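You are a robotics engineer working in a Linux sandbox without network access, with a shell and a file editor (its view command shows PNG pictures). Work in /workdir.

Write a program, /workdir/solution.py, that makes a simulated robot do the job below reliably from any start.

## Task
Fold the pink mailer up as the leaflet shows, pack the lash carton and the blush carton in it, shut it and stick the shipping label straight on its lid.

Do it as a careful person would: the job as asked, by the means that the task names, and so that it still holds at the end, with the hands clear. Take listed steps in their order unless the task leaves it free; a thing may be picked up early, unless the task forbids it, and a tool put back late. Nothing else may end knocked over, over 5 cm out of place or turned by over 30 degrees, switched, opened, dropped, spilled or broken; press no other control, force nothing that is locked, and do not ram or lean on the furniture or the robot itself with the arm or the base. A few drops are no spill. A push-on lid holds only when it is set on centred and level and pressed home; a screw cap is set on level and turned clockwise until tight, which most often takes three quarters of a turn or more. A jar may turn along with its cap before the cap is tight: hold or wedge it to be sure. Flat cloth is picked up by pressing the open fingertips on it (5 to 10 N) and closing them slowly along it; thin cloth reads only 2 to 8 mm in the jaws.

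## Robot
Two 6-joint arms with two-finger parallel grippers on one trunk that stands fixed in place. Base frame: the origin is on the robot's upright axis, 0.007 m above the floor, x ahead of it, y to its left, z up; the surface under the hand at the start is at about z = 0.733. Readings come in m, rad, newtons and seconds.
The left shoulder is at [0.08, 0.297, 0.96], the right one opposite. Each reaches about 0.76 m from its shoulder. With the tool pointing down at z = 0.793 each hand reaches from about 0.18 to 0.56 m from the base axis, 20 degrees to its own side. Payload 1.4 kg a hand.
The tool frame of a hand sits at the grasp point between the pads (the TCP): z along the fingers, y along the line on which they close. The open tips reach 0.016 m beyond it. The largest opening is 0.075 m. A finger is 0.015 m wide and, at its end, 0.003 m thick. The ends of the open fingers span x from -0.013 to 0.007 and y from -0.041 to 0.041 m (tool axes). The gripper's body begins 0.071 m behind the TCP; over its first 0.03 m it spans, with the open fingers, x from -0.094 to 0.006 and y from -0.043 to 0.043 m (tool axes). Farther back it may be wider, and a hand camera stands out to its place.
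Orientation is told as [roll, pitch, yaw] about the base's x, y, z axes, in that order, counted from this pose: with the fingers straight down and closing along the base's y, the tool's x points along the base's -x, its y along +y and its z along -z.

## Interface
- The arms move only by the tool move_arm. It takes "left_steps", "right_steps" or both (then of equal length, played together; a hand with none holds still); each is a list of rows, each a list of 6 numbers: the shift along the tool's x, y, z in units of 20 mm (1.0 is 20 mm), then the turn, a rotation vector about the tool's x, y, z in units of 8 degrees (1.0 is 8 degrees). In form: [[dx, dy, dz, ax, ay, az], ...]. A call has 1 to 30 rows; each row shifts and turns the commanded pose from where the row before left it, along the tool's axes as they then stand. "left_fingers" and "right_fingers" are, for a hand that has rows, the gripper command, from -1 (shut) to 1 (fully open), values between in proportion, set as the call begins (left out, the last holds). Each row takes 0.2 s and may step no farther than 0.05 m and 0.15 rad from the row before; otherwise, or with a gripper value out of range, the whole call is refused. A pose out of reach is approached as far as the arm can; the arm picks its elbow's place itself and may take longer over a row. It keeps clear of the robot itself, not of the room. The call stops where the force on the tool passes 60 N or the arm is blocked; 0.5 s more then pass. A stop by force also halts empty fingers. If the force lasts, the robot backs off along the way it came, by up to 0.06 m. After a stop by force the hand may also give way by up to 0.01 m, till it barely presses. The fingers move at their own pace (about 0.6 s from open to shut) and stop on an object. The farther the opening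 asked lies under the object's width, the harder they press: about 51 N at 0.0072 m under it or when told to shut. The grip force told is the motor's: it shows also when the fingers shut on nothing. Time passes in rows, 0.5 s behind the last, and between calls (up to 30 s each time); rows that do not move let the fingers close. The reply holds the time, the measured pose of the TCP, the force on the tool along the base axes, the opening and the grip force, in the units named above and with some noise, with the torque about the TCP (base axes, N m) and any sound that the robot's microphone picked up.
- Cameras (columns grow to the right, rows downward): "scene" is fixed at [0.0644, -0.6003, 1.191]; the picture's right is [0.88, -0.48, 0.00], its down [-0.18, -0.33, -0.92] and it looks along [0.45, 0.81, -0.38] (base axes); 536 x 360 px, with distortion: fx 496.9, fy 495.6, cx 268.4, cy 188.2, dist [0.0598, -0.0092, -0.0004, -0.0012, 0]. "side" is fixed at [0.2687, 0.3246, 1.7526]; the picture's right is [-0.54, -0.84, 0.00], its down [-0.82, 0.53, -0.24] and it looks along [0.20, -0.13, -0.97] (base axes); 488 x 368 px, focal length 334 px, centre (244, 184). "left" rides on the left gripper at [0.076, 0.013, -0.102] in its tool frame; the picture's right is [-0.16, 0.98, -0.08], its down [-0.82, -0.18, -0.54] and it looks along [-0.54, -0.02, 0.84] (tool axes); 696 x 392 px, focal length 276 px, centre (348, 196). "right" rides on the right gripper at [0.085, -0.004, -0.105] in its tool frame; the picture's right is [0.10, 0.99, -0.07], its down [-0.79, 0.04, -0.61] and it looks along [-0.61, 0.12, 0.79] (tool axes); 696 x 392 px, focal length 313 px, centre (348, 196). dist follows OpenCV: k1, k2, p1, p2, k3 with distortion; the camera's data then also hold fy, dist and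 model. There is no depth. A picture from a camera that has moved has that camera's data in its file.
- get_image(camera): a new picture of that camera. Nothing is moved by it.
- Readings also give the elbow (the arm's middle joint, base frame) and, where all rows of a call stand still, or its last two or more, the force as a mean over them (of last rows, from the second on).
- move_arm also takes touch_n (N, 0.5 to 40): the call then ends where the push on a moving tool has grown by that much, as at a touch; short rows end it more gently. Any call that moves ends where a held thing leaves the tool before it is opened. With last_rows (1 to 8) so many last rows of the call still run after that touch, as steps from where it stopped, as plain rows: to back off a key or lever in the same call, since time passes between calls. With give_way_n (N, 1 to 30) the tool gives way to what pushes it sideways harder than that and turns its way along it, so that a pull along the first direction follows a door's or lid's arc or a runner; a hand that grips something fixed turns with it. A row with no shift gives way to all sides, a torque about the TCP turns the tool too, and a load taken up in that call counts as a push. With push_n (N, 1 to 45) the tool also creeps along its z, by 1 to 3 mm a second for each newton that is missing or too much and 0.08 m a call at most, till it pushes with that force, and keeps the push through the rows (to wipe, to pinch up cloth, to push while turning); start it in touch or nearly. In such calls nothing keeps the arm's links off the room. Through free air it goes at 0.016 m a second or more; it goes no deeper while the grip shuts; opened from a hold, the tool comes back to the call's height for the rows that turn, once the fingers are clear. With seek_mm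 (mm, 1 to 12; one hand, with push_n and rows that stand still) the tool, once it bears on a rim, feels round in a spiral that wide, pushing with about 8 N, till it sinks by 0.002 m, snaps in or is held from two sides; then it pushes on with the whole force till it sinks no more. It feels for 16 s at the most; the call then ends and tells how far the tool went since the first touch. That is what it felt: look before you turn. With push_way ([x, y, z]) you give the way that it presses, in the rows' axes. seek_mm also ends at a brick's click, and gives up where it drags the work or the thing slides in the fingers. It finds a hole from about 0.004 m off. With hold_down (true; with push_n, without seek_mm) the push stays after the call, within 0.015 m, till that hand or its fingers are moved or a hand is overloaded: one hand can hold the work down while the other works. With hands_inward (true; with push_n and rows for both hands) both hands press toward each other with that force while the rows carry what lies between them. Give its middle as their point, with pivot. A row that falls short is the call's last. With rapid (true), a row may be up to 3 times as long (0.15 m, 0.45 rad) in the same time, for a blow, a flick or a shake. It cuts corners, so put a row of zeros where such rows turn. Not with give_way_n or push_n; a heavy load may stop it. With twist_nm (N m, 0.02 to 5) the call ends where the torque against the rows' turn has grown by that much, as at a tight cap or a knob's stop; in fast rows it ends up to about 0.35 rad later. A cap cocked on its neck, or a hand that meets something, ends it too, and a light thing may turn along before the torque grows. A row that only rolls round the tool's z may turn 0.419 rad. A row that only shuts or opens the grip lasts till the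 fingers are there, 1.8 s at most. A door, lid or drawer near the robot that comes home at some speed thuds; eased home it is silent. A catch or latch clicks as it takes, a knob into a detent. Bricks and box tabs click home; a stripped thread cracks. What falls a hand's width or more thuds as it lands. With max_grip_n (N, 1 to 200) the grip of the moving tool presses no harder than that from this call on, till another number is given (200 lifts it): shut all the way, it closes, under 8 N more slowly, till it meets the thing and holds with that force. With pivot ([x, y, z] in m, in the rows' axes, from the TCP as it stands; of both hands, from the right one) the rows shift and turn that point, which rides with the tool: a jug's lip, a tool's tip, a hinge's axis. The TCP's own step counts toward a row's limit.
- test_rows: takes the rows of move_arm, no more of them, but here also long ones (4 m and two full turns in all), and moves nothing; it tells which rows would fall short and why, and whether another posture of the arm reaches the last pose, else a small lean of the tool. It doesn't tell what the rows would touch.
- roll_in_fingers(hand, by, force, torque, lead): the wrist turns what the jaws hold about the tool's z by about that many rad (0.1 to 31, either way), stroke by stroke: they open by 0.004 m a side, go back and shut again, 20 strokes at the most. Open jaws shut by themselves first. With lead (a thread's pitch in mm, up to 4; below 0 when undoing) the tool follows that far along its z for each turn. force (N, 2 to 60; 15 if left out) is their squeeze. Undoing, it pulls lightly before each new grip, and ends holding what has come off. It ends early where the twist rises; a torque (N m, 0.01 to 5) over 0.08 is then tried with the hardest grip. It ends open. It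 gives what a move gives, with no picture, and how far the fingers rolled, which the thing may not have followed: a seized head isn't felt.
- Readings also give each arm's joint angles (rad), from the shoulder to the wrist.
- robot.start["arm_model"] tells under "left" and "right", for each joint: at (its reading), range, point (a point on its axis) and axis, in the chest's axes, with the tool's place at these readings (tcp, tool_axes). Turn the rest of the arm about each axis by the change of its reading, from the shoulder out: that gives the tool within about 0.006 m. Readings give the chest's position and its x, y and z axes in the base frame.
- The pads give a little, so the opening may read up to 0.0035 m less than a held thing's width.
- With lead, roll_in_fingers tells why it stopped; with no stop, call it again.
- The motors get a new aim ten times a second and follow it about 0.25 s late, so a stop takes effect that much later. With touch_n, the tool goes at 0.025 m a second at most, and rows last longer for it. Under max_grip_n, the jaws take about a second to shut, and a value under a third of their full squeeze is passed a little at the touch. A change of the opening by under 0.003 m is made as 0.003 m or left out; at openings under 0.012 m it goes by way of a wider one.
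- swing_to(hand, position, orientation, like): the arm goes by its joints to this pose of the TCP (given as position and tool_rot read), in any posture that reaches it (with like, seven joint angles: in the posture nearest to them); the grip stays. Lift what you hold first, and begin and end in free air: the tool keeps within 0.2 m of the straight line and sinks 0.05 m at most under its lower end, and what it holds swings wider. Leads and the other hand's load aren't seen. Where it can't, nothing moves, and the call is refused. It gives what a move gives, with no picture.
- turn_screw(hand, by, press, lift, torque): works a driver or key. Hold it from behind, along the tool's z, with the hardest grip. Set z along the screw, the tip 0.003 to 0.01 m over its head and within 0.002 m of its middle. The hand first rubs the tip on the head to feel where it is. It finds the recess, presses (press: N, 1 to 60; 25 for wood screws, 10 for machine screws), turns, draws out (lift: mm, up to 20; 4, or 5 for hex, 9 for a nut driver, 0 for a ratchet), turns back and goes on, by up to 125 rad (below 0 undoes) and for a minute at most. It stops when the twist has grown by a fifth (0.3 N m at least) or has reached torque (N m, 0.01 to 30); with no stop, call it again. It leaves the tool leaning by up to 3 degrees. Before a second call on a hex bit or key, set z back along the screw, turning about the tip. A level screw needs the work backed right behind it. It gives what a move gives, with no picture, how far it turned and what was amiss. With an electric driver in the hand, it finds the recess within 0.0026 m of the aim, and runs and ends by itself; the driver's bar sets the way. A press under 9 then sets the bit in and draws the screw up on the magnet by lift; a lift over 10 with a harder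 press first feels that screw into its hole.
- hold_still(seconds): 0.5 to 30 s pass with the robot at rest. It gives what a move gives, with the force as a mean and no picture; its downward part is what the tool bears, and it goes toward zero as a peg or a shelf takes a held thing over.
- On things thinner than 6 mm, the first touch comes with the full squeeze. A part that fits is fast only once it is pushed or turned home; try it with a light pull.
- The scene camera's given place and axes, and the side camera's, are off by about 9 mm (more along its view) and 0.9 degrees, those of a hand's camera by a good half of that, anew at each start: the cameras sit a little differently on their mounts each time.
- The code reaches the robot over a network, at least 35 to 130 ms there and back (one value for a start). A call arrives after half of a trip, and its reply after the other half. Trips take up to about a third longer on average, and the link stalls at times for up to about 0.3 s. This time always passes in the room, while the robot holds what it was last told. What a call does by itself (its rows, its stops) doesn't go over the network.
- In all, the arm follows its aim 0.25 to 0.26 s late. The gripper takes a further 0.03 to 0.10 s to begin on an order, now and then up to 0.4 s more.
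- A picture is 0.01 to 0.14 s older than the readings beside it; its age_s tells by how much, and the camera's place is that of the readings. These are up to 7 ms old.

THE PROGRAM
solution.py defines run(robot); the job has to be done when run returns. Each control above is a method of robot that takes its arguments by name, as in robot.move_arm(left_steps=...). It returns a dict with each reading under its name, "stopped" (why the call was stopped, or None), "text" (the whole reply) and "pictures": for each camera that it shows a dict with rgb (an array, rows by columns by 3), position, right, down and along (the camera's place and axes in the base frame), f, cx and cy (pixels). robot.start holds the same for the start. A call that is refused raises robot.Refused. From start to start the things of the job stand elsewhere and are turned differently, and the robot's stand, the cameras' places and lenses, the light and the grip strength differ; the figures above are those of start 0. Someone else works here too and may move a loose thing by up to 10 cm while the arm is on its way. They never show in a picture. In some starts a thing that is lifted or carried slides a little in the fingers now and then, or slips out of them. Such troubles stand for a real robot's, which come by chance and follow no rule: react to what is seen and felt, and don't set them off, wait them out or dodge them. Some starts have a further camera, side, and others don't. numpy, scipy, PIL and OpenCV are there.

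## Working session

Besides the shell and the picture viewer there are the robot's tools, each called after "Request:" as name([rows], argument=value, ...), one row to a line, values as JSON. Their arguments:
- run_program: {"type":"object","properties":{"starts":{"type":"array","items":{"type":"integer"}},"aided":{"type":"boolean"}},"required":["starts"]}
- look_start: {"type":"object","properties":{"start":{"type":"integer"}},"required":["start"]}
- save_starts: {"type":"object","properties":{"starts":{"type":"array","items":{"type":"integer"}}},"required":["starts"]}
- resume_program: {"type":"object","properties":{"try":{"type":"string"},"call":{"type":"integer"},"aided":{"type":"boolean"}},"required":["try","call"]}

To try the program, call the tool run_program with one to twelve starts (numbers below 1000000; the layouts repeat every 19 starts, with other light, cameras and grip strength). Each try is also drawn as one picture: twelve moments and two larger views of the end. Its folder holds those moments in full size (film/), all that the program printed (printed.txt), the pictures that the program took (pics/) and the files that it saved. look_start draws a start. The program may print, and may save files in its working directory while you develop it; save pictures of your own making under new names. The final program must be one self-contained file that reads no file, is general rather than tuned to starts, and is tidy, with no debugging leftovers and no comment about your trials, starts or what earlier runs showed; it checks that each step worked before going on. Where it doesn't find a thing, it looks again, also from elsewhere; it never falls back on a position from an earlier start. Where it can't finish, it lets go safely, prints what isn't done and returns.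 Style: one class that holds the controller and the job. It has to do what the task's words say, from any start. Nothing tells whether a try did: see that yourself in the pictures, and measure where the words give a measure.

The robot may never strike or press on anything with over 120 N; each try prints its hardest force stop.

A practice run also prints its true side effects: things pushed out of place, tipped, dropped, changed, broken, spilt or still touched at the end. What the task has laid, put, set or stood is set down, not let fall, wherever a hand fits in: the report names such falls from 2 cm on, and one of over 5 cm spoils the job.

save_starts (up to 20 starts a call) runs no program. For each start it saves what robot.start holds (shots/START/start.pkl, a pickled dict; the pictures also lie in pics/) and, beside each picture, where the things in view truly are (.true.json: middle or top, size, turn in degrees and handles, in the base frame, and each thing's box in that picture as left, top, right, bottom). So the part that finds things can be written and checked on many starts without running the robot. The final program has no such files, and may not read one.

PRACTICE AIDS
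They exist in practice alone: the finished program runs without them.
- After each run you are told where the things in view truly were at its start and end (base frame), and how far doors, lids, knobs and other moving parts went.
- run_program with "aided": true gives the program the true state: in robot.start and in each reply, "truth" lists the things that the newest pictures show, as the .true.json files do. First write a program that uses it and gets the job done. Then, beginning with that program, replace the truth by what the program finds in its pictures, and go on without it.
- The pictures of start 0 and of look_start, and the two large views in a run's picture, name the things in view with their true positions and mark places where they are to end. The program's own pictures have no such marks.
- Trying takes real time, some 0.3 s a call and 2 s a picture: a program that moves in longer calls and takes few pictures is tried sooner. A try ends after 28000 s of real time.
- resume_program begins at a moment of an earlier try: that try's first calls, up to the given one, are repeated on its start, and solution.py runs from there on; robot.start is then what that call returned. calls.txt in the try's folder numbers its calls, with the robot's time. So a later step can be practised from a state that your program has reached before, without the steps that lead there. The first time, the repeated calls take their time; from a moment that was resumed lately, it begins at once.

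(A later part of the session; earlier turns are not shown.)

```bash
cd /workdir && cat src/e_fold.py src/f_lid.py
```

```text
    # ---------------------------------------------------------------- path points on the mailer

    def near(self, hand, place, along, camera=(0, -1, 0), push=(0, 0, 0), pad=(0, 0, 0), on=BASE, at=None):
        """A path point in the mailer's frame, given for the left hand and mirrored for the right.

        pad leads from place to the middle of the jaws; on is a panel's frame that carries it all along.
        """
        mirror = np.diag([SIDE[hand], 1, 1])
        flip = mirror @ on[:3, :3]
        rot = aimed(flip @ along, flip @ camera)
        shift = rot[:, 1] * np.sign(rot[:, 1] @ flip @ pad) * np.linalg.norm(pad)
        return spot(self.box, mirror @ carry(on, place) + shift, rot, mirror @ push, None if at is None else mirror @ at)

    def panel(self, name, **angles):
        """A panel's frame in the mailer's, with some creases at other angles; wing stands for the left wing."""
        return folded({**self.angles, **angles, "left wing": angles.get("wing", 0)})[name]

    def place_of(self, hand):
        """Where a hand's fingertips are in the mailer's frame, mirrored for the right hand."""
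        return carry(invert(self.box), self.tip(hand)[:3, 3]) * [SIDE[hand], 1, 1]

    def lag(self, hand):
        """How far a hand's fingertips are from their goal, along the base's axes."""
        return (self.tip(hand) - self.goal[hand][0])[:3, 3]

    def shifted(self, hand, by):
        """The path point, without a push, that lies by so much (mailer's axes, mirrored) from the hand's goal."""
        return pose(self.box[:3, :3] @ (np.array([SIDE[hand], 1, 1]) * by)) @ self.goal[hand][0], SLACK

    def rise(self, hand, height=110):
        """Path points that take the load off a hand and raise it clear of the walls."""
        return [self.shifted(hand, (0, 0, 0)), self.shifted(hand, (0, -10, max(0, height - self.place_of(hand)[2])))]

    def on_floor(self, z, press=0):
        return self.near("right", (0, 26, z), slant(32, 2), slant(90, -192), (0, 0, -press))

    def hold_floor(self):
        """Presses the mailer's floor on the table with the right hand's shut fingers."""
        self.move(fingers={"right": 0}, speed=200, right=[self.on_floor(z) for z in (60, 10, 4)] + [self.on_floor(4, 25)]); status(self, "hold", "right")

    def let_go(self, hand, back, width=30):
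        """Takes the load off a hand, opens it to width and draws it back."""
        if self.load[hand].any():
            self.move(**{hand: [self.shifted(hand, (0, 0, 0))]})
        self.move(fingers={hand: width}, **{hand: [self.shifted(hand, by) for by in ((0, 0, 0), (0, 0, 0), back)]})

    def grip(self, hand, force=200):
        """Shuts the jaws where they are; gives the width of what they hold."""
        self.move(fingers={hand: 0}, squeeze=force, **{hand: [self.goal[hand]] * (2 if force > 50 else 4)})
        return self.opening(hand)

    def grip_card(self, hand, name):
        require(1 < self.grip(hand) < 12, f"the {hand} hand missed the {name}")

    # ---------------------------------------------------------------- folding the tray

    def by_edge(self, hand, crease, y, pitch=0.0):
        """Gives a function for path points on arcs about the crease of a side panel that lies flat."""
        def arc(radius, angle, lean, inward=0, lift=0, pad=0, z=0):
            c, s = np.cos(angle * DEG), np.sin(angle * DEG)
            return self.near(hand, (crease - radius * c, y, z + radius * s), slant(lean, 0) + [0, pitch, 0], pad=(pad, 0, 0),
                             push=(inward * c + lift * s, 0, lift * c - inward * s))
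        return arc

    def prise(self, hand, arc, length, top=46):
        """Bends a flat side panel up by its cut edge, so that it stays ajar."""
        self.move(fingers={hand: 0}, speed=200, **{hand: [arc(length + 8, 0, 3, z=z) for z in (60, 8)]})
        path = [arc(length + 8, 0, 3, 0, -4)] * 2 + [arc(length + 4, 0, 3, 3, -4), arc(length, 0, 3, 6, -4), arc(length, 0, 3, 5.5, -1)]
        path += [arc(length, a, 3 - 0.4 * a, 5.5, 1.6 * min(1, a / 13)) for a in np.array([0, 0.1, 0.25, 0.5, 0.75, 1]) * top]
        self.move(speed=100, **{hand: path})
        status(self, "V", hand)
        self.move(fingers={hand: 0}, **{hand: [arc(length + 2, top - 6, -10), arc(length + 20, top - 16, 5)]})

    def pinch(self, hand, arc, length, depth=26):
        """Gets a finger under a panel that is ajar and pinches it."""
        self.move(fingers={hand: 30}, **{hand: [arc(length + 20, 16, 35, pad=15), arc(length + 12, 0, 48, pad=15, z=10)]})
        status(self, "before", hand)
        self.move(speed=60, **{hand: [arc(length - 10, 0, 48, 1, 0, 15, z=9)]})
        status(self, "in", hand)
        self.move(speed=80, **{hand: [arc(length - 14, 28, 48, 2, 1, 15), arc(length - depth, 42, 48, 1, 1, 15)]})
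        status(self, "under", hand)
        self.move(fingers={hand: 0}, squeeze=200, speed=40, **{hand: [arc(length - depth, 42, 48)]})
        status(self, "grip", hand)
        return self.opening(hand) > 1

    def on_front_wall(self, hand, angle, push=(0, 0, 0), back=0, lift=0, x=-45, lean=30, draw=1 / 3, at=None):
        """The path point at which a hand has the front wall between its jaws."""
        along = slant(90, 90 - lean)
        return self.near(hand, (x, -82.5, CARD / 2) - back * along, along, (-1, 0, 0), push,
                         on=pose((0, -lift * draw, lift)) @ folded({"front": angle})["front"], at=at)

    def on_wing(self, wall, lid=0, push=(0, 0, 0), depth=0, lift=0, tilt=0, dip=30, rake=11, gap=0, at=None):
        """The path point at which the left hand has the lid's wing between its jaws, the floor tilted about its front edge."""
        frame = pose((0, -56.5 - lift / 3, lift), turn(0, tilt * DEG)) @ pose((0, 56.5, 0))
        frame = frame @ folded({"back": wall - tilt, "lid": lid})["lid"]
        along = turn(1, rake * DEG) @ slant(90, -dip)
        return self.near("left", (-96, 184, CARD / 2) + depth * along, along, (0, -1, 0), push, (0, 0, gap / 2), frame, at)

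    def take_ear(self, wall, pitch):
        """Pinches a wall's left ear; gives a function for path points that swing the wall."""
        way = PANELS[wall][1][1]
        for _ in range(4):
            self.prise("left", self.by_edge("left", -95, 82 * way), 52)
            if self.pinch("left", self.by_edge("left", -95, 90 * way, pitch), 52):
                break
            self.let_go("left", (-40, 0, 50))
            self.locate(["left"], {f"left {wall} ear": 0})
        else:
            raise RuntimeError(f"the {wall} wall's ear could not be pinched")
        grasp = invert(self.box) @ self.tip("left")

        def point(angle, push=(0, 0, 0), back=0):
            tip = folded({wall: angle})[wall] @ grasp @ pose((0, 0, -back))
            return spot(self.box, tip[:3, 3], tip[:3, :3], push)
        return point

    def bend_back_wall(self, target):
        """Bends the back wall up a little by its left ear, and draws the blank by that ear to a pose."""
        self.hold_floor()
        ear = self.take_ear("back", -0.2)
        self.move(left=[ear(15, (0, -0.5, 2)), ear(35, (0, -1, 1.5)), ear(58, (0, -1, 1)), ear(58, (0, 0, -3))]); status(self, 58, "left"); snap(self, "l")
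        self.move(left=[ear(30, (0, 0, -1))])
        self.move(speed=200, right=[self.on_floor(4), self.on_floor(60)]); status(self, "free", "left")
        self.box = target
        self.move(speed=120, left=[ear(30)], right=[self.on_floor(60)])
        trim = self.trim["left"]
        self.settle("left", within=3); status(self, "drawn", "left")
        self.hold_floor()
        self.trim["left"] = trim
        self.move(fingers={"left": 26}, left=[ear(30, back=back) for back in (0, 0, 0, 50)]); status(self, "off", "left")

    def raise_front_wall(self):
        """Pulls the front wall up by its left ear and takes it over with the right hand."""
        if not self.load["right"].any():
            self.hold_floor()
        ear = self.take_ear("front", 0.45)
        self.move(left=[ear(15, (0, 0.5, 2)), ear(32, (0, 1, 1.5)), ear(52, (0, 1, 1)), ear(52, (0, 0, -3))]); status(self, 50, "left")
        self.move(fingers={"right": 34}, speed=200, right=self.rise("right", 80) + [self.on_front_wall("right", 56, back=66)]); status(self, "over", "left")
        self.move(speed=100, right=[self.on_front_wall("right", 50, back=55), self.on_front_wall("right", 50)]); snap(self, "f")
        self.grip_card("right", "front wall"); status(self, "pinch", "right")
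        self.move(fingers={"left": 26}, left=[ear(50, back=back) for back in (0, 0, 0, 50)]); status(self, "off", "left")

    def take_front_wall(self, hand, point):
        """Pinches the front wall once it stands up; point gives the hand's path points for how far back it is."""
        self.move(fingers={hand: 42}, speed=200, **{hand: [self.aside(hand), point(back=66)]})
        self.move(**{hand: [point()]})
        self.grip_card(hand, "front wall"); status(self, "grip", hand)

    def crease_front_wall(self):
        """Bends the front wall well beyond upright with the right hand, so that it stays up."""
        wall = lambda angle, press=0: self.on_front_wall("right", angle, (0, 0, -press), at=(-30, -15, 0))
        self.move(right=[wall(70, 6)] + [wall(130, 6)] * 4, left=[self.shifted("left", (-30, 0, 20))]); status(self, "bent", "right"); snap(self, "r t")
        self.move(right=[wall(90, 2), wall(64)])

    def raise_back_wall(self):
        """Swings the blank up by a wing of its lid, pinches that wing and creases the back wall between both hands."""
        wall = lambda *a, **k: self.on_front_wall("right", *a, **k)
        low = lambda x, y, z: self.near("left", (x, y, z), slant(53, 5), pad=(0, 0, 36))
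        swing = [(46, 5, 8, 36, -4, 27, 24, 0), (50, 10, 22, 55, 10, 22, 6, 0), (54, 15, 37, 74, 22, 15, 6, 15), (56, 15, 48, 90, 30, 11, 6, 15)]
        self.box = self.box @ pose((0, -30, 0))
        way = [low(-190, 170, 70), low(-175, 185, 14), low(-96, 190, 14)]
        if self.angles["back"] > 38:
            way, swing = [self.on_wing(self.angles["back"], self.angles["lid"], depth=depth, dip=10, rake=22) for depth in (-70, 0)], swing[2:]
        self.move(fingers={"left": 72}, speed=200, right=[wall(46)], left=[self.shifted("left", (-20, 0, 40))] + way[:-1]); status(self, "by", "left")
        self.move(speed=100, left=way[-1:]); status(self, "in", "left")
        for front, lift, tilt, angle, dip, rake, gap, away in swing:
            self.box, pull = self.box @ pose((0, away, 0)), 1.3 * slant(180 + angle, 90)
            self.move(fingers={"left": gap + 3}, left=[self.on_wing(angle, 0, pull, 0, lift, tilt, dip, rake, gap)],
                      right=[wall(front, 0.3 * pull, lift=lift)]); status(self, "swung", "left", "right")
        self.grip_card("left", "lid's wing"); status(self, "lid", "left", "right")
        depth = self.place_of("left")[0] + 96 + self.place_of("right")[0] + 45

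        def bend(*steps):
            paths = {"left": [], "right": []}
            for front, lift, tilt, angle, lid, pull, press in steps:
                push = np.array([0, -pull, -press])
                at = (-25, 20, 70 + lift + 1.5 * tilt) if lift else carry(folded({"back": angle})["back"], (-70, 112, 0))
                paths["left"].append(self.on_wing(angle, lid, push, depth, lift, tilt, at=at))
                paths["right"].append(wall(front, -push, lift=lift, at=at) if lift else wall(front, (0, pull, -3), at=(-70, -56.5, 0)))
            self.move(**paths); status(self, f"bend {steps[-1][3:]}", "left", "right"); snap(self, "l")

        bend((62, 25, 30, 96, 0, 4.5, 2.5), (66, 38, 10, 104, 0, 5.5, 3.5), (60, 48, -14, 126, -4, 10, 6))
        bend((60, 12, 0, 140, -14, 11, 7))
        bend((60, 0, 0, 142, -22, 8, 13), (62, 0, 0, 142, -42, 4, 18))
        for press in (26, 32):
            bend((62, 0, 0, 148, -50, 3, press))
            self.note(self.robot.hold_still(seconds=9)); status(self, "held", "left", "right")
            if self.lag("left")[2] < -8:
                break
        bend((62, 0, 0, 135, -45, 0, 7), (62, 0, 0, 100, -26, 0.5, 0))
        self.move(fingers={"left": 40}, left=[self.on_wing(94, -24, depth=depth - out) for out in (0, 0, 60)]); status(self, "off", "left")

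    def holding(self, hand, angle, press=0, lift=0, back=0):
        """The path point at which a hand holds the mailer by its front wall."""
        x, lean, short = (-32, 44, 24) if hand in self.rolled else (-40, 40, 6)
        return self.on_front_wall(hand, angle, (0, 0, -press), back + short, lift, x, lean, 0, (-25, -48, 0))

    def hold_front_wall(self, hand, target=None):
        """Pinches the front wall, takes the mailer to a pose and presses it on the table with that wall upright."""
        angle = self.angles["front"]
        self.take_front_wall(hand, partial(self.holding, hand, angle))
        if target is not None:
            up, self.box = self.holding(hand, angle - 5, lift=8), target
            self.move(**{hand: [up] + [self.holding(hand, angle - 5, lift=8)] * 2})
        self.move(speed=80, **{hand: [self.holding(hand, angle, 2), self.holding(hand, O('ha',90), 12.5)]}); status(self, "hold", hand)
        require(self.opening(hand) > 1, "the front wall slipped out of the jaws")
        self.angles["front"] = 90

    def leave_front_wall(self, hand):
        self.let_go(hand, (-30, 0, 55), 34)
        self.move(speed=200, **{hand: [self.aside(hand)]})

    def fold_ear(self, hand, wall):
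        way, name = 1 if wall == "back" else -1, f"left {wall} ear"
        keys = ((self.angles[wall], 46, -10, -72), (88, 49, 50, -42), (88, 48, 84, -97), (85, 51, 87, -87)) if way > 0 else (
            (self.angles[wall], 45, 50, -150), (86, 45, 35, -140), (84, 40, 18, -128), (80, 34, 5, -120))

        def point(angle, pull=0, gap=4, up=0, radius=39):
            tilt, lean, heading, camera = (np.interp(angle, (0, 55, 95, 140), values) for values in zip(*keys))
            frame = folded({wall: tilt, name: angle})[name]
            return self.near(hand, carry(frame, (-95 - radius, way * (76 + 7 * way), -gap)) + [0, 0, up], slant(lean, heading), slant(90, camera), frame[:3, :3] @ [pull / 4, 0, pull])
        start = min(40, self.angles[f"{hand} {wall} ear"])
        self.move(fingers={hand: 0}, speed=200, **{hand: [point(0, 0, 5, 60, 90), point(min(0, start), 0, 19 + 5 * way, 6, 72), point(start, 0, 19 + 5 * way, 4)]}); status(self, "at", hand)
        self.move(speed=100, **{hand: [point(a, 0.6 + a / 50) for a in (15, 35, 55, 75, 95)]}); status(self, 90, hand)
        self.move(speed=100, **{hand: [point(120, 2.8)] + [point(150, 3.2)] * 3}); status(self, 140, hand); snap(self, "t")
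        self.move(**{hand: [point(125, 1), point(100, up=8), point(75, up=14), point(60, gap=14, up=16)]}); status(self, "off", hand)
        self.move(**{hand: [self.shifted(hand, (-70, 0, 30))]})

    def on_strip(self, hand, outer, ridge, radius, lean, pull=0, gap=0, z=-3, pitch=0.55):
        frame = folded({"left outer": outer, "left top": ridge / 2, "left inner": ridge / 2})["left inner"]
        return self.near(hand, carry(frame, (-168 - radius, -12, z)), slant(lean, 0) + [0, pitch, 0], push=frame[:3, :3] @ [0, 0, pull], pad=(-gap / 2, 0, 0))

    def right_back_wall(self, hand):
        """Pulls the back wall upright by the ear that is folded in."""
        ear = carry(folded({"left back ear": self.angles[hand + " back ear"]})["left back ear"], (-128, 88, CARD / 2))

        def point(wall, back=0, *push):
            return self.near(hand, ear - back * along, along, (0, 0, 1), *push, on=self.panel("back", back=wall))

        along, wall = unit((0.1, -1, -0.6)), self.angles["back"]
        self.move(fingers={hand: 34}, speed=200, **{hand: [point(wall, back) for back in (60, 45, 0)]}); status(self, "astride", hand)
        self.grip(hand, 10)
        self.move(**{hand: [point(100, 0, (0, -0.7, -2))] * 3}); status(self, "pulled", hand)
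        self.move(fingers={hand: 34}, **{hand: [point(96, back) for back in (0, 0, 60)]})

    def lift_side(self, hand):
        """Takes a side's strip between the jaws while the other hand lifts the mailer, and bends it up at its foot."""
        def point(outer, ridge, lift=0, pull=0, gap=0, back=0):
            frame, along = folded({"left outer": outer, "left top": ridge / 2, "left inner": ridge / 2})["left inner"], unit((1, 0.6, 0))
            return self.near(hand, (-205, -12, CARD / 2) - back * along, along, push=frame[:3, :3] @ [-pull, 0, lift], pad=(0, 0, gap / 2), on=frame)
        low = lambda x, z: self.near(hand, (x, -12, z), slant(50, 0) + [0, 0.6, 0], pad=(0, 0, 33))
        other = OTHER[hand]
        slack, down = 90 if self.rolled else 44, (self.goal[other][0], self.load[other])
        lifted = lambda lift: (down[0] @ invert(self.holding(other, 90)[0]) @ self.holding(other, slack, lift=lift)[0], SLACK)
        self.move(fingers={hand: 66}, speed=200, **{hand: [low(-255, 80), low(-250, 10)]}); status(self, "by", hand)
        self.move(**{other: [lifted(42)]})
        self.move(**{other: [lifted(42 - np.clip(self.lag(other)[2], -12, 0))]}); status(self, "lifted", other); snap(self, "F")
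        self.move(speed=100, **{hand: [low(-200, 10)]}); status(self, "at", hand)
        self.move(speed=80, **{other: [lifted(0), down]})
        self.move(fingers={hand: 0}, squeeze=200, **{hand: [point(10, 28, 1, 1, 50), point(16, 24, 2, 1, 20), point(22, 18, 3, 1)]}); status(self, "pinch", hand, other)
        self.move(**{hand: [point(a, r, 3.5, 1.5) for a, r in ((36, 10), (55, 5), (75, 3), (92, 3), (92, 3), (92, 3))]}); status(self, "up", hand, other); snap(self, "f")
        self.move(**{hand: [point(70, 0, 1), point(50, 0)]})
        self.move(fingers={hand: 30}, **{hand: [point(50, 0, back=back) for back in (0, 0, 45)]}); status(self, "off", hand, other)

    def roll_side(self, hand):
        point = lambda *a, **k: self.on_strip(hand, *a, **k)
        self.heard = []
        outer, ridge = self.angles[f"{hand} outer"], self.angles[f"{hand} top"] + self.angles[f"{hand} inner"]
        self.move(fingers={hand: 0}, **{hand: [point(outer, ridge, 85, 40, z=-22), point(outer, ridge, 33, 46, z=-18)]}); status(self, "under", hand)
        self.move(**{hand: [point(a, 4, 33, 46 - (a - 55) * 0.75, (a - 45) / 25) for a in (62, 76, 90)]}); status(self, "up", hand); snap(self, "f")
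        self.move(fingers={hand: 64}, **{hand: [point(90, 12, 37, 18, 1.8, g) for g in (10, 37, 64)]}); status(self, "open", hand)
        self.move(**{hand: [point(90, a, 42, 18, 4, 64) for a in (30, 55)]}); status(self, 55, hand)
        self.move(fingers={hand: 58}, **{hand: [point(90, a, 38, 8, 4, 58) for a in (80, 105)]}); status(self, 105, hand); snap(self, "f")
        astride = lambda z, gap, press=0, y=-12, pitch=0.55: self.near(hand, (-100 + gap / 2, y, z), (0, pitch, -1), push=(0, 0, -press), at=(-95, -25, 63) if press > 10 else None)
        for gap, z, press in ((48, 39, 5), (38, 26, 5), (29, 17, 1)):
            self.move(fingers={hand: gap}, squeeze=200, **{hand: [astride(z, gap, press, 12 - gap / 2, 0.8 - gap / 200)]}); status(self, gap, hand)
        for squeeze, z, pull in ((16, 24, 2), (30, 26, 3), (200, 26, 3), (200, 30, 5)):
            self.move(fingers={hand: 0}, squeeze=squeeze, **{hand: [astride(z, 10, -pull, 2, 0.7)] * 4}); status(self, f"soft {squeeze}", hand)
            if self.opening(hand) < 13:
                break
        for press in (14, 22, 30):
            self.move(fingers={hand: 0}, squeeze=7, **{hand: [astride(12, 10, press, 2, 0.7)] * 3}); status(self, f"pressed {press}", hand)
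            if any("click" in sound for sound in self.heard):
                break
        self.move(**{hand: [astride(14, 10, 0, 2, 0.7)]})

    def press_ridge(self, hand):
        """Presses the tabs of a rolled side home."""
        point = lambda z, press=0: self.near(hand, (-89, -8, z), (0.08, 0.45, -1), (-1, 0, 0), (0, 0, -press))
        self.move(fingers={hand: 0}, speed=200, **{hand: [self.aside(hand), point(90), point(74)]})
        for press in (6, 15, 25):
            self.move(**{hand: [point(66, press)] * 2}); status(self, press, hand)
        self.move(speed=200, **{hand: [point(68), point(100), self.aside(hand)]}); status(self, "off")

    # ---------------------------------------------------------------- the lid

    def aside(self, hand):
        """A path point beside the tray from which the hand can go in clear of the open lid."""
        return self.near(hand, (-180, -50, 120), slant(40, 0), (-1, -0.4, 0))

    def turned(self, hand):
        """A path point beside the tray, half way round from aside to the hand's pose at the wing."""
        return self.near(hand, (-190, 20, 130), slant(45, 0))

    def behind_wing(self, hand, lid, angle, push=0, gap=3, radius=41, width=66, y=168, pitch=0.0):
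        """The path point at which a hand's open jaws are astride the wing, with the rear finger on its outside."""
        frame = self.panel("left wing", lid=lid + 2.5 * push * np.cos(angle * DEG), wing=angle)
        force = frame[:3, :3] @ [-push * max(0, 0.4 - angle / 200) * (radius > 0), 0, push]
        return self.near(hand, carry(frame, (-87.2 - radius, y + angle / 12, -gap)), slant(42, 0) + [0, pitch, 0], (1, 0, 0), force, (0, width / 2, 0))

    def raise_lid(self, hand):
        """Pushes the lid upright from behind."""
        lid = self.angles["lid"]
        point = lambda angle, push, gap, radius=-12: self.behind_wing(hand, angle, 0, push, gap, radius, y=190, pitch=0.15)
        self.move(fingers={hand: 66}, speed=200, **{hand: [self.turned(hand), point(lid, 0, 22, 70), point(lid, 0, 22)]}); status(self, "at", hand)
        self.move(speed=100, **{hand: [point(lid / 2, 3, 3), point(0, 4, 3), point(7, 4, 3)]}); status(self, "pushed", hand)
        self.move(**{hand: [point(0, 0, 20), point(0, 0, 22, 80)]}); status(self, "off", hand)

    def fold_wing(self, hand):
        """Pushes a wing round with one finger and squeezes it on the lid, so that it springs back to square."""
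        point = lambda *args: self.behind_wing(hand, self.angles["lid"], *args)
        self.move(fingers={hand: 66}, speed=200, **{hand: [self.turned(hand), point(0, 0, 22, 85), point(0, 0, 20)]}); status(self, "at", hand); snap(self, "t")
        self.move(speed=100, **{hand: [point(a, 4) for a in (15, 40, 65, 90)]}); status(self, 90, hand); snap(self, "t")
        self.move(speed=100, **{hand: [point(a, 3) for a in (115, 135)]}); status(self, 135, hand); snap(self, "t f")
        self.move(fingers={hand: 0}, squeeze=200, **{hand: [point(a, 0, 2, 38, w) for a, w in ((135, 50), (145, 26), (170, 10), (170, 10))]}); status(self, 170, hand); snap(self, "t")
        self.move(fingers={hand: 66}, **{hand: [point(170, 0, 2, 38, 10), point(150, 0, 2, 34, 36), point(120, 0, 2, 34, 66), point(80, 0, 40, 34, 66), self.turned(hand), self.aside(hand)]}); status(self, "off", hand)

    def fold_tuck(self, hand):
        def point(angle, lid, back=0):
            along = slant(90, -65)
            return self.near(hand, (-55, 258, CARD / 2) - back * along, along, (-1, 0, 0), on=self.panel("tuck", lid=lid, tuck=angle))
        lid = self.angles["lid"]
        self.move(fingers={hand: 36}, speed=200, **{hand: [self.near(hand, (-170, 10, 220), slant(35, 10), (-1, 0, 0)), self.near(hand, (-115, carry(self.panel("lid"), (0, 270, 0))[1], 215), slant(30, 0), (-1, 0, 0)), point(0, lid)]}); status(self, "at", hand)
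        self.grip_card(hand, "tuck flap")
        self.move(**{hand: [point(a, -5) for a in (20, 45, 70, 92)]}); status(self, 90, hand)
        self.move(**{hand: [point(70, -3), point(45, 0)]}); status(self, 45, hand)
        self.move(fingers={hand: 36}, **{hand: [point(45, 0, back) for back in (0, 0, 50)]}); status(self, "off", hand)

    def shut_lid(self, hand):
        """Takes the corner of lid and tuck between the jaws, swings it in behind the front wall and presses the lid home."""
        def point(panel, radius, lid, tuck, pitch, width, press, gap=0, push=0):
            place = carry(self.panel(panel, lid=lid, tuck=tuck), (-20, 229.2 + radius, -gap))
            return self.near(hand, place, slant(pitch, 90) + [0.42, 0, 0], (-1, 0, 0), (0, push, -press), (0, np.sign(radius) * width / 2, 0))
        on_tuck = lambda lid, tuck, pitch, press, push=0, gap=0: point("tuck", 46, lid, tuck, pitch, 66, press, gap, push)
        on_lid = lambda lid, pitch, width, press, gap=0: point("lid", -34, lid, 0, pitch, width, press, gap)
        other, lid, tuck = OTHER[hand], self.angles["lid"], self.angles["tuck"]
        behind = lambda x=-55, y=64.5, z=40, push=0: self.near(other, (x, y, z), slant(42, 0), push=(0, -push, 0))
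        self.move(fingers={other: 0}, speed=200, **{other: [behind(-150, 75, 80), behind(y=75), behind()]})
        self.settle(other); status(self, "behind", other)
        self.move(fingers={hand: 66}, **{hand: [point("tuck", 75, lid, tuck, 25, 66, 0, 20), on_tuck(lid, tuck, 20, 0, gap=12)]}); self.settle(hand); status(self, "over", hand)
        self.move(speed=80, **{hand: [on_tuck(6, 55, 15, 2), on_tuck(8, 72, 10, 4, 0.5), on_tuck(6, 88, 5, 6, 2.2)], other: [behind(), behind(), behind(push=0.8)]}); status(self, 88, hand)
        self.move(speed=80, **{hand: [on_tuck(5, 100, -3, 6.5, 3), on_tuck(5, 112, -8, 6.5, 3)], other: [behind(push=1.2)]}); status(self, "bent", hand); snap(self, "L", 1.2, (0, 0, 120))
        self.move(fingers={hand: 44}, squeeze=200, **{hand: [on_lid(10, -10, 44, 3)] * 2, other: [behind()]}); status(self, "grip", hand); snap(self, "L", 1.2, (0, 0, 120))
        self.move(speed=80, **{hand: [on_lid(a, a - 20, 44, 5) for a in (20, 35, 50)]}); status(self, 50, hand); snap(self, "L", 1.2, (0, 0, 120))
        self.move(speed=80, **{hand: [on_lid(a, a - 20, 44, 5) for a in (60, 68)]}); status(self, 68, hand); snap(self, "L", 1.2, (0, 0, 120))
        self.move(fingers={hand: 48}, **{hand: [on_lid(70, 12, 48, 4.5)]}); status(self, 70, hand); snap(self, "L", 1.2, (0, 0, 120))
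        self.move(fingers={hand: 70}, **{hand: [on_lid(72, 0, 70, 4.5)]}); status(self, 72, hand); snap(self, "L", 1.2, (0, 0, 120))
        self.move(speed=60, **{hand: [on_lid(91, 10, 70, 8)]}); status(self, "shut", hand)
        self.note(self.robot.hold_still(seconds=7)); status(self, "held", hand)
        self.move(**{hand: [on_lid(91, 10, 70, 0, gap) for gap in (0, 70)]}); status(self, "off", hand)
        self.move(speed=200, **{other: [self.shifted(other, by) for by in ((-40, 10, 0), (-90, 10, 100))]})
```

```bash
cd /workdir && cat src/c_track.py src/d_plan.py src/f_pack.py src/g_label.py
```

```text
    # ---------------------------------------------------------------- following the mailer as it is folded

    def evidence(self, view):
        """Adds to a view where it shows pink card (1) or clearly none (-1), and its edges as doubled directions."""
        red, blue, light = self.hues(view)
        (table, card), arms = self.colours[view["name"]], np.zeros(view["rgb"].shape[:2], np.uint8)
        usual = (card - table) @ [2, -2.5, 0.5]
        pink = np.minimum(4 * (2 * red + 0.5 * blue) / usual - 2.4, view["rgb"][..., 0] / 12 - 3.5).clip(-1, 1)
        for hand in set(SIDE) - {view["name"]}:
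            balls = arm_balls(arm_frames(hand, self.read_joints(hand)))
            for pixel, depth, radius in zip(*project(view, balls[:, :3]), balls[:, 3]):
                if depth > 60:
                    cv2.circle(arms, np.int32(pixel).tolist(), int(view["f"] * radius / depth), 1, -1)
        dark = cv2.morphologyEx(np.uint8((light < -0.7) & (pink < 0)), cv2.MORPH_OPEN, np.ones((7, 7), np.uint8))
        other = (arms | dark).astype(bool) & (pink < 0)
        for name in CARTONS:
            other |= self.carton_pixels(view, name)[0]
        pixel = np.linalg.norm((view["eye"] - self.box)[:3, 3]) / view["f"]
        colour = log_colour(view["rgb"])
        slope = cv2.Sobel(colour, -1, 1, 0) + 1j * cv2.Sobel(colour, -1, 0, 1)
        edges = (slope**2).sum(2) / ((np.abs(slope)**2).sum(2) + 0.1) * (1 - cv2.dilate(dark, np.ones((7, 7), np.uint8)))
        edges = cv2.GaussianBlur(np.float32(np.dstack([edges.real, edges.imag])), (0, 0), 2 / pixel)
        return dict(view, pink=cv2.resize(np.float32(pink * ~other), None, fx=0.5, fy=0.5, interpolation=cv2.INTER_AREA),
                    edges=edges, pixel=min(pixel, 1.3))

    def agreement(self, views, box, angles):
        """The pink area and the other area that the mailer would cover in the views, and the length of its edges seen."""
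        frames = box @ np.array(list(folded(angles).values()))
        corners, points, ahead = (np.einsum("nij,nj->ni", frames[index, :3], places) for index, places in MODEL)
        sums = np.zeros(3)
        for view in views:
            cover = np.zeros_like(view["pink"])
            for polygon in np.int32(8 * project(view, corners)[0].clip(-9e3, 9e3) - 4).reshape(-1, 8, 2):
                cv2.fillConvexPoly(cover, polygon, 1, shift=4)
            covered = view["pink"][cover > 0] * (2 * view["pixel"])**2
            sums[:2] += covered.clip(0).sum(), -covered.clip(None, 0).sum()
            pixels, depth = project(view, points)
            shown = in_view(view, pixels, depth)
            eye = np.einsum("pji,pj->pi", frames[:, :3, :3], view["eye"][:3, 3] - frames[:, :3, 3])[:, None]
            rays = (points[shown] - view["eye"][:3, 3]) @ frames[:, :3, :3]
            share = (CARD / 2 - eye[..., 2]) / (rays[..., 2] + 1e-9)
            x, y = (np.abs(eye[..., i] + share * rays[..., i] - EXTENTS[:, i, None]) < EXTENTS[:, i + 2, None] for i in (0, 1))
            shown[shown] = ~(x & y & (share > 0) & (share < 0.99)).any(0)
            if shown.any():
                steps = (project(view, ahead[shown])[0] - pixels[shown]) @ [1, 1j]
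                found = sample(view["edges"], pixels[shown][None])[0] @ [1, -1j]
                sums[2] -= (found * steps**2 / (np.abs(steps) + 1e-6)).real.sum() * view["pixel"]
        return sums

    def fit_mailer(self, views, names, widely=False):
        """Fits the mailer's pose and the named creases to the views; gives the share of it that they contradict."""
        start = self.box
        guess = np.r_[0, 0, 0, [self.angles[name] for name in names]]
        ranges = [range(-120, 121, 30)] * 2 + [range(-180, 181, 30)] + [
            range(*SWING.get(name.split()[-1], (0, 101)), 4) for name in names]

        def unpack(x):
            angles = {**self.angles, **dict(zip(names, x[3:]))}
            angles.update({side + " top": angles[side + " inner"] for side in SIDE})
            return start @ level_pose(x[0], x[1], 0, x[2] / 120), angles

        def cost(x):
            pink, other, length = self.agreement(views, *unpack(x))
            return (other - pink) / 16 - length + 0.5 * np.abs(x - guess)[3:].clip(0, 30).sum()

        def scan(x, indices, stride=1):
            grid = list(product(*(ranges[index][::stride] for index in indices)))
            trials = np.tile(x, (len(grid) + 1, 1))
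            trials[1:, indices] = grid
            return min(trials, key=cost)

        def polish(x, count, step):
            simplex = x[:count] + step * np.r_[np.zeros((1, count)), np.eye(count)]
            fit = minimize(lambda part: cost(np.r_[part, x[count:]]), x[:count], method="Nelder-Mead",
                           options=dict(initial_simplex=simplex, xatol=0.7, fatol=3, maxfev=30 * count))
            return np.r_[fit.x, x[count:]]

        x = polish(polish(scan(guess, [0, 1, 2]) if widely else guess, 3, 25), 3, -6)
        for pair in (("left outer", "left inner"), ("right outer", "right inner"), ("back", "lid"), ("lid", "tuck")):
            if set(pair) <= set(names):
                x = scan(x, [3 + names.index(name) for name in pair], 3)
        for step in (4, -4, 2):
            for index in range(3, len(x)):
                x = scan(x, [index])
            x = polish(x, len(x), step)
        self.box, angles = unpack(x)
        self.angles.update(angles)
        pink, other, _ = self.agreement(views, self.box, angles)
        return (other + 500) / (pink + other + 1)

    def stand_by(self, hand):
        """A path point beside the mailer from which the hand's camera sees all of it."""
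        side = SIDE[hand]
        place = np.clip(self.box[0, 3] - 10, 380, 440), np.clip(self.box[1, 3], -100, 200) + 200 * side, self.table + 150
        return spot(BASE, place, aimed(slant(20, -65 * side), slant(90, 150 * side)))

    def locate(self, hands, expected=()):
        """Lets hands stand by and measures the mailer's pose and some creases, given with their expected angles.

        Where that doesn't explain the pictures, it searches widely and for all creases.
        """
        self.move(fingers=dict.fromkeys(hands, 0), speed=220, **{hand: [self.stand_by(hand)] for hand in hands})
        self.angles.update(expected)
        loose = self.loose_creases()
        names = [name for name in loose if name in expected or (name in ("back", "lid") and self.angles["back"] > 50)]
        views = [self.evidence(self.look(camera)) for camera in self.colours]
        doubt = self.fit_mailer(views, names); seen(self, doubt, names)
        if doubt > 0.08:
            doubt = self.fit_mailer(views, loose, widely=True); seen(self, doubt, loose)
        require(doubt < 0.15, "the mailer was lost from sight")

    def loose_creases(self):
        """The creases that the rolled sides don't hold."""
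        return [name for name in list(PANELS)[1:] if "top" not in name and ("wing" in name or name.split()[0] not in self.rolled)
                and not (self.rolled and name in ("front", "back"))]

    # ---------------------------------------------------------------- making room

    def feeder_gap(self, balls):
        """How far the nearest of the balls is from the feeder and its label."""
        return np.inf if self.label is None else block_gap(balls, self.label @ pose((0, 28, -37)), (61, 71, 38))

    def ease(self, hand, *points):
        """How far, roughly in mm, path points stay from the arm's limits, its body and the feeder; 25 is ample."""
        least = 25
        for tip, _ in points:
            joints, room = arm_joints(hand, tip @ pose(-TIP))
            frames = arm_frames(hand, joints)
            least = min(least, 100 * room - 7, body_gap(frames), self.feeder_gap(arm_balls(frames)))
        return least

    def plan_places(self):
        """Chooses the mailer's pose for each stage: as far right as the feeder lets it and the right hand be."""
        def first_clear(x, heading, least, most, points, margin):
            for y in np.arange(least, most + 1, 10):
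                frame = level_pose(x, y, self.table, (heading - 90) * DEG)
                if self.feeder_gap(np.c_[carry(frame, points), np.zeros(len(points))]) > margin:
                    break
            return frame

        depth = np.clip(carry(self.box, OUTLINE)[:, 0].max() - 295, 345, 400)
        self.places = {"flat": first_clear(depth, 10, max(0, self.middle), 160, OUTLINE, 35),
                       "right": first_clear(420, 0, 50, 220, RIGHT_SWEEP, 26),
                       "left": first_clear(415, 2, 30, 110, [(206, -60, 0), (190, 60, 0)], 42)}
        self.places["lid"] = pose((30, 0, 0)) @ self.places["left"]
        for x in (425, 440, 455):
            self.places["walls"] = first_clear(x, 2, 40, 150, OUTLINE, 50)
            if self.table_margin(carry(self.places["walls"], (-160, -82, 0))) > 25:
                break

    def room_for(self, name, frame, size):
        """How far a carton at a frame is from all that the blank will sweep, the other carton and the table's edge."""
        points = carry(frame, [(x, y, 0) * np.r_[size, 0] for x in (-0.5, 0, 0.5) for y in (-0.5, 0.5)])
        other, other_size = self.cartons["blush" if name == "lash" else "lash"]
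        hubs = np.array([carry(place, HUB) for place in (self.box, *self.places.values())])
        return min(np.linalg.norm(points[:, None] - hubs, axis=2).min() - 260, self.table_margin(points) - 10,
                   block_gap(np.c_[points, np.zeros(6)], other, np.r_[other_size / 2, 20]) - 35)

    def in_nook(self, hand, nook, facing, poses):
        """The path on which a fingertip goes down by a nook of the blank, bears into it and takes it through poses."""
        seat, out = np.array([*nook[:2], 0]), slant(90, nook[2])
        inward = unit(unit([*facing[:2], 0] - seat) - 0.5 * out)

        def point(frame, off=0, z=0, press=0, squeeze=0, lead=0):
            place = carry(frame, seat + off * out + [0, 0, z])
            x, y = place[:2] - [60, 300 * SIDE[hand]]
            rot = hand_rot(-4 * SIDE[hand], min(0, 470 - np.hypot(x, y)) / 6, np.arctan2(y, x) / DEG / 2)
            return spot(BASE, place, rot, lead + frame[:3, :3] @ (squeeze * inward - [0, 0, press]))

        path = [point(poses[0], 9, z) for z in (70, 10)] + [point(poses[0], 9, 0, 1), point(poses[0], 7, 0, 4), point(poses[0], 0, 0, 4, 1)]
        path += [point(b, 0, 0, 4, 1, 4 * unit(carry(b, seat) - carry(a, seat))) for a, b in zip(poses, poses[1:])]
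        return path + [point(poses[-1], 10, 0, 1, -1), point(poses[-1], 22, 15), point(poses[-1], 22, 70)]

    def slide_blank(self, target):
        """Takes the flat blank between two fingertips and slides it toward a pose, as far as one stroke goes."""
        swing, start, end = wrap(yaw_of(target) - yaw_of(self.box)), carry(self.box, HUB), carry(target, HUB)
        strokes = []
        for part in {np.clip(swing, -limit * DEG, limit * DEG) for limit in (0, 25, 40, 55, 75)}:
            poses = []
            for share in np.linspace(0, 1, 7):
                nearer = 35 * share * min(1, abs(swing - share * part) / 0.4)
                hub = start + min(1, 1.5 * share) * (end - start) - [nearer, 0, 0]
                poses.append(level_pose(*hub, yaw_of(self.box) + share * part) @ pose(-HUB))
            for pair in NOOKS:
                left, right = sorted(pair, key=lambda nook: -poses[3][1, :2] @ nook[:2])
                paths = {"left": self.in_nook("left", left, right, poses), "right": self.in_nook("right", right, left, poses)}
                abreast = min(frame[1, :2] @ unit(np.subtract(left[:2], right[:2])) for frame in poses)
                ease = min(self.ease(hand, *path[::3]) for hand, path in paths.items()) if abreast > 0.5 else -200
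                ease = min(ease, 2 * self.table_margin([tip[:3, 3] for path in paths.values() for tip, _ in path[2:-3]]) - 10)
                strokes.append((min(ease, 10) + 20 * abreast + 25 * abs(part) - 20 * (part == 0), paths, poses[-1]))
        score, paths, self.box = max(strokes, key=lambda stroke: stroke[0])
        self.move(fingers={hand: 0 for hand in SIDE}, speed=200, **{hand: path[:2] for hand, path in paths.items()})
        self.settle(*SIDE, within=2); status(self, "over", *SIDE)
        self.move(speed=100, **{hand: path[2:-3] for hand, path in paths.items()}); status(self, f"slid {score:.0f} to {yaw_of(self.box) / DEG + 90:.0f}", *SIDE)
        for _ in range(2):
            lags = {hand: (self.goal[hand][0] - self.tip(hand))[:3, 3] * [1, 1, 0] for hand in SIDE}
            if max(map(np.linalg.norm, lags.values())) > 10:
                self.move(**{hand: [(self.goal[hand][0], self.goal[hand][1] + [np.clip(0.18 * lag, -6, 6), (0, 0, 0)])]
                             for hand, lag in lags.items()}); status(self, "slid on", *SIDE)
        self.move(**{hand: path[-3:] for hand, path in paths.items()})

    def bring_blank(self):
        """Slides the flat blank until it lies with its lid away from the robot and its left back ear in reach."""
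        target = self.places["flat"]
        for stroke in range(10):
            off = (self.box - target)[:2, 3]
            if (abs(wrap(yaw_of(target) - yaw_of(self.box))) < (6 + stroke) * DEG and -25 < off[1] < 60 and off[0] > -15
                    and carry(self.box, (-147, 88, 0))[0] < 480 + 2 * stroke):
                return
            self.slide_blank(target)
            self.locate(SIDE)
        raise RuntimeError("the flat mailer could not be slid into place")


    # ---------------------------------------------------------------- the cartons

    def on_carton(self, frame, grasp, up=0, press=0):
        """The path point for the left hand that has a carton in its jaws; grasp tells its lean and place along it."""
        return spot(frame, (grasp[1], 0, 8 + up), aimed(slant(grasp[0], 0), (-1, 0, 0)), (0, 0, -press))

    def choose_grasp(self, name):
        """The carton's frame, turned so that the fingers lean along its x, and the grasp that suits the arm best."""
        frame, size = self.cartons[name]
        other, other_size = self.cartons["blush" if name == "lash" else "lash"]

        def merit(option):
            turned, (lean, along), short = option
            fingers = np.c_[carry(turned, [(along, side * (size[1] / 2 + 15), 0) for side in (-1, 1)]), [8, 8]]
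            return (min(self.ease("left", *(self.on_carton(*option[:2], up) for up in (0, 40))),
                        15 + block_gap(fingers, other, np.r_[other_size / 2, 20])) - abs(lean - 18) / 2 - short)

        return max(((frame @ level_pose(0, 0, 0, yaw * DEG), (lean, 8 - short - 0.55 * (size[0] - size[1])), short)
                    for yaw in range(0, 360, 180 if name == "lash" else 90)
                    for lean in range(0, 49, 6) for short in (0, 16)), key=merit)[:2]

    def pick_carton(self, name, frame, grasp, above=50, play=24, lift=32):
        """Lifts a carton a little; gives the grasp as it came out, or None if the jaws don't hold it."""
        width = min(75, self.cartons[name][1][1] + play)
        self.move(fingers={"left": width}, speed=200, left=[self.on_carton(frame, grasp, up) for up in (above, 25)])
        self.settle("left", within=2); status(self, f"over {grasp}", "left")
        self.move(speed=80, left=[self.on_carton(frame, grasp)])
        self.grip("left", 8); status(self, "grip", "left")
        grasp = grasp[0], carry(invert(frame), self.tip("left")[:3, 3])[0]
        if self.holds(name):
            self.way_back["left"] = [self.on_carton(frame, grasp, up) for up in (80, 0)]
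            self.move(left=[self.on_carton(frame, grasp, lift)]); status(self, "up", "left")
        if self.holds(name):
            return grasp
        self.way_back.clear()
        self.move(fingers={"left": width}, left=[self.goal["left"]] * 3 + [self.on_carton(frame, grasp, above)])
        return None

    def holds(self, name):
        return -9 < self.opening("left") - self.cartons[name][1][1] < 7

    def set_carton_down(self, name, frame, grasp, way):
        """Carries the held carton along path points and sets it down at a frame; tells whether it stayed in the jaws."""
        for point in way:
            self.move(left=[point])
            if not self.holds(name):
                self.cartons[name] = (pose((*self.tip("left")[:2, 3], self.table)), self.cartons[name][1])
                self.way_back.clear()
                return False
        self.move(speed=40, left=[self.on_carton(frame, grasp, 6)])
        self.settle("left", within=2)
        self.move(speed=40, left=[self.on_carton(frame, grasp, 0, 1)]); status(self, "down", "left")
        self.way_back.clear()
        self.cartons[name] = (frame, self.cartons[name][1])
        self.move(fingers={"left": self.opening("left") + 10}, left=[self.on_carton(frame, grasp, up) for up in (0, 0, 0, 85)])
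        return True

    def park_carton(self, name, grasp):
        """Sets the held carton down where it is out of the way and easy to take again."""
        size, here = self.cartons[name][1], self.tip("left")[:3, 3]

        def merit(frame):
            points = self.on_carton(frame, grasp), self.on_carton(frame, (18, grasp[1]))
            return min(self.room_for(name, frame, size), self.ease("left", *points)) - np.linalg.norm(frame[:3, 3] - here) / 100

        frame = max((level_pose(x, y, self.table, np.arctan2(y - 300, x - 60))
                     for x in range(280, 620, 20) for y in range(240, 620, 20)), key=merit)
        return self.set_carton_down(name, frame, grasp, [self.on_carton(frame, grasp, 32)])

    def clear_room(self):
        """Moves the cartons that lie where the blank is going to be."""
        for _ in range(5):
            name = min(CARTONS, key=lambda key: self.room_for(key, *self.cartons[key]))
            if self.room_for(name, *self.cartons[name]) > -12:
                break
            self.find_carton(name)
            grasp = self.pick_carton(name, *self.choose_grasp(name))
            if grasp:
                self.park_carton(name, grasp)

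    def slot(self, name):
        """A carton's frame in the tray: the two lie end to end across its middle, clear of the lid's wings and tuck flap."""
        x = self.cartons["blush"][1][0] / 2 + 1 if name == "lash" else -self.cartons["lash"][1][0] / 2 - 1
        return self.box @ pose((x, 2, CARD))

    def bring_carton(self, name):
        """Takes a carton from the table to its slot, or first to where it can be taken more steeply."""
        self.find_carton(name)
        grasp = self.pick_carton(name, *self.choose_grasp(name))
        if grasp and grasp[0] > 24:
            self.park_carton(name, grasp)
        elif grasp:
            way = [self.on_carton(self.box @ pose((x, -10, CARD)), grasp, up) for x, up in ((-220, 40), (-170, 78))]
            way += [self.on_carton(self.slot(name) @ pose((-7, 0, 0)), grasp, up) for up in (78, 6)]
            self.set_carton_down(name, self.slot(name), grasp, way)

    def shift_carton(self, name):
        """Takes a carton that lies askew in the tray to its slot."""
        frame, size = self.cartons[name]
        yaw = yaw_of(self.box) + wrap(yaw_of(frame) - yaw_of(self.box), np.pi if name == "lash" else np.pi / 2)
        grasp = self.pick_carton(name, level_pose(*frame[:3, 3], yaw), (18, 8 - 0.55 * (size[0] - size[1])), 75, 16, 6)
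        if grasp:
            self.set_carton_down(name, self.slot(name), grasp, [])

    def look_into_tray(self):
        """Notes the cartons that lie in the tray; gives for each how far it juts out toward a wing, the tuck flap or the other's slot."""
        self.move(speed=200, left=[self.shifted("left", (0, 0, max(0, 95 - self.place_of("left")[2])))])
        view, = self.look_from(left=self.near("left", (-25, 3, 120), (0, 0, -1), (-1, -1, 0)))
        juts = {}
        for name, side in zip(CARTONS, (1, -1)):
            frame, _ = self.measure_carton(view, name, self.box @ pose((0, 0, CARD))) or (BASE, None)
            if (np.abs(carry(invert(self.box), frame[:3, 3])[:2]) < (85, 50)).all():
                size = self.cartons[name][1]
                corners = carry(invert(self.slot(name)) @ frame, np.c_[size * list(product((-0.5, 0.5), repeat=2)), np.zeros(4)])
                outward = side * corners[:, 0]
                juts[name] = max(outward.max() - size[0] / 2, -outward.min() - size[0] / 2 - 4, -corners[:, 1].min() - 42)
                self.cartons[name] = (frame, size); dprint(name, carry(invert(self.box), frame[:3, 3]), round(wrap(yaw_of(frame) - yaw_of(self.box), np.pi / 2) / DEG), size, _, juts[name])
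        self.move(speed=220, left=[self.aside("left")]); cartons(self)
        return juts

    # ---------------------------------------------------------------- the label

    def on_label(self, frame, dip, rake, back=0, up=0):
        """The path point at which the right hand has the label's near end between its jaws."""
        tilt = turn(0, -dip * DEG)
        return spot(frame, (0, -29.5 - back, up), aimed(tilt @ slant(90, 90 + rake), tilt @ slant(90, rake)))

    def on_top(self, x, y, up, press=0):
        return self.near("left", (x, y, LID_TOP + up), slant(25, 0), (-1, 0, 0), (0, 0, -press))

    def take_label(self):
        """Pinches the label's free end and peels it off the feeder; gives its frame on the lid and the grasp's rake."""
        self.find_label()

        def merit(option):
            lid, dip, rake = option
            points = [self.on_label(self.label, dip, rake, 28), self.on_label(lid, 18, rake, 22, 4)]
            return min(self.ease("right", *points), 12) - (dip + abs(rake)) / 6

        lid, dip, rake = max(((self.box @ level_pose(0, 0, LID_TOP, yaw), dip, rake) for yaw in (0, np.pi)
                              for dip in (25, 35, 45, 55) for rake in range(-60, 61, 15)), key=merit)
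        point = lambda *args: self.on_label(self.label, dip, rake, *args)
        self.move(fingers={"right": 26}, speed=200, right=[point(20, 75), point(30, 40), point(28)])
        self.settle("right"); status(self, f"before {dip} {rake} {merit((lid, dip, rake)):.0f}", "right")
        self.move(speed=60, right=[point()])
        self.settle("right", within=2)
        self.grip("right"); status(self, "grip", "right")
        self.way_back["right"] = [point(10, 70), point()]
        self.move(speed=60, right=[point(10, 70)])
        return lid, rake

    def lay_label(self, lid, rake):
        """Lines the held label up over the lid by the left camera, lays it on and presses it down."""
        point = lambda *args: self.on_label(lid, 18, rake, *args)
        self.move(speed=120, right=[point(0, 70), point(-2, 40)])
        self.move(fingers={"left": 75}, speed=200, left=[self.near("left", (x, 20, 165), slant(8, 0), (-1, 0, 0)) for x in (-200, -28)])
        self.settle("right"); status(self, "above", "right")
        usual = self.tip("right") @ invert(self.on_label(BASE, -6, rake)[0])
        held = self.trace_label([self.look("left")], usual)
        require(held is not None, "the label was not seen in the jaws")
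        slip = invert(held) @ usual; dprint('slip', slip[:2, 3], yaw_of(slip) / DEG); cartons(self)
        if np.linalg.norm(carry(slip, LABEL) - LABEL, axis=1).max() > 5:
            lid = lid @ slip
            self.move(right=[point(-2, 40)])
            self.settle("right")
        self.way_back.clear()
        self.move(fingers={"left": 0}, speed=50, right=[point(-2, 26), point(1, 14), point(3, 4)], left=[self.goal["left"]]); status(self, "down", "right")
        self.move(speed=100, left=[self.on_top(0, 15 * np.sign(lid[0, 1]), *step) for step in ((15,), (0,), (0, 8), (0, 8))]); status(self, "press", "left", "right")
        self.move(fingers={"right": 14}, speed=40, right=[point(3, 8)] * 3 + [point(24, 9)]); status(self, "out", "right")
        self.move(right=[(pose((0, -aside, 0)) @ point(24, up)[0], SLACK) for aside, up in ((40, 30), (110, 80), (230, 90))]); status(self, "away", "right")
        self.move(speed=100, left=[self.on_top(0, 15 * np.sign(lid[0, 1]), up) for up in (0, 12)] + [
            self.on_top(x, y, *step) for x, y in ((0, -10), (-14, -30), (20, -30), (20, 30), (-14, 30))
            for step in ((12,), (0,), (0, 6), (0, 6), (0,), (12,))]); status(self, "dabbed", "left")
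```

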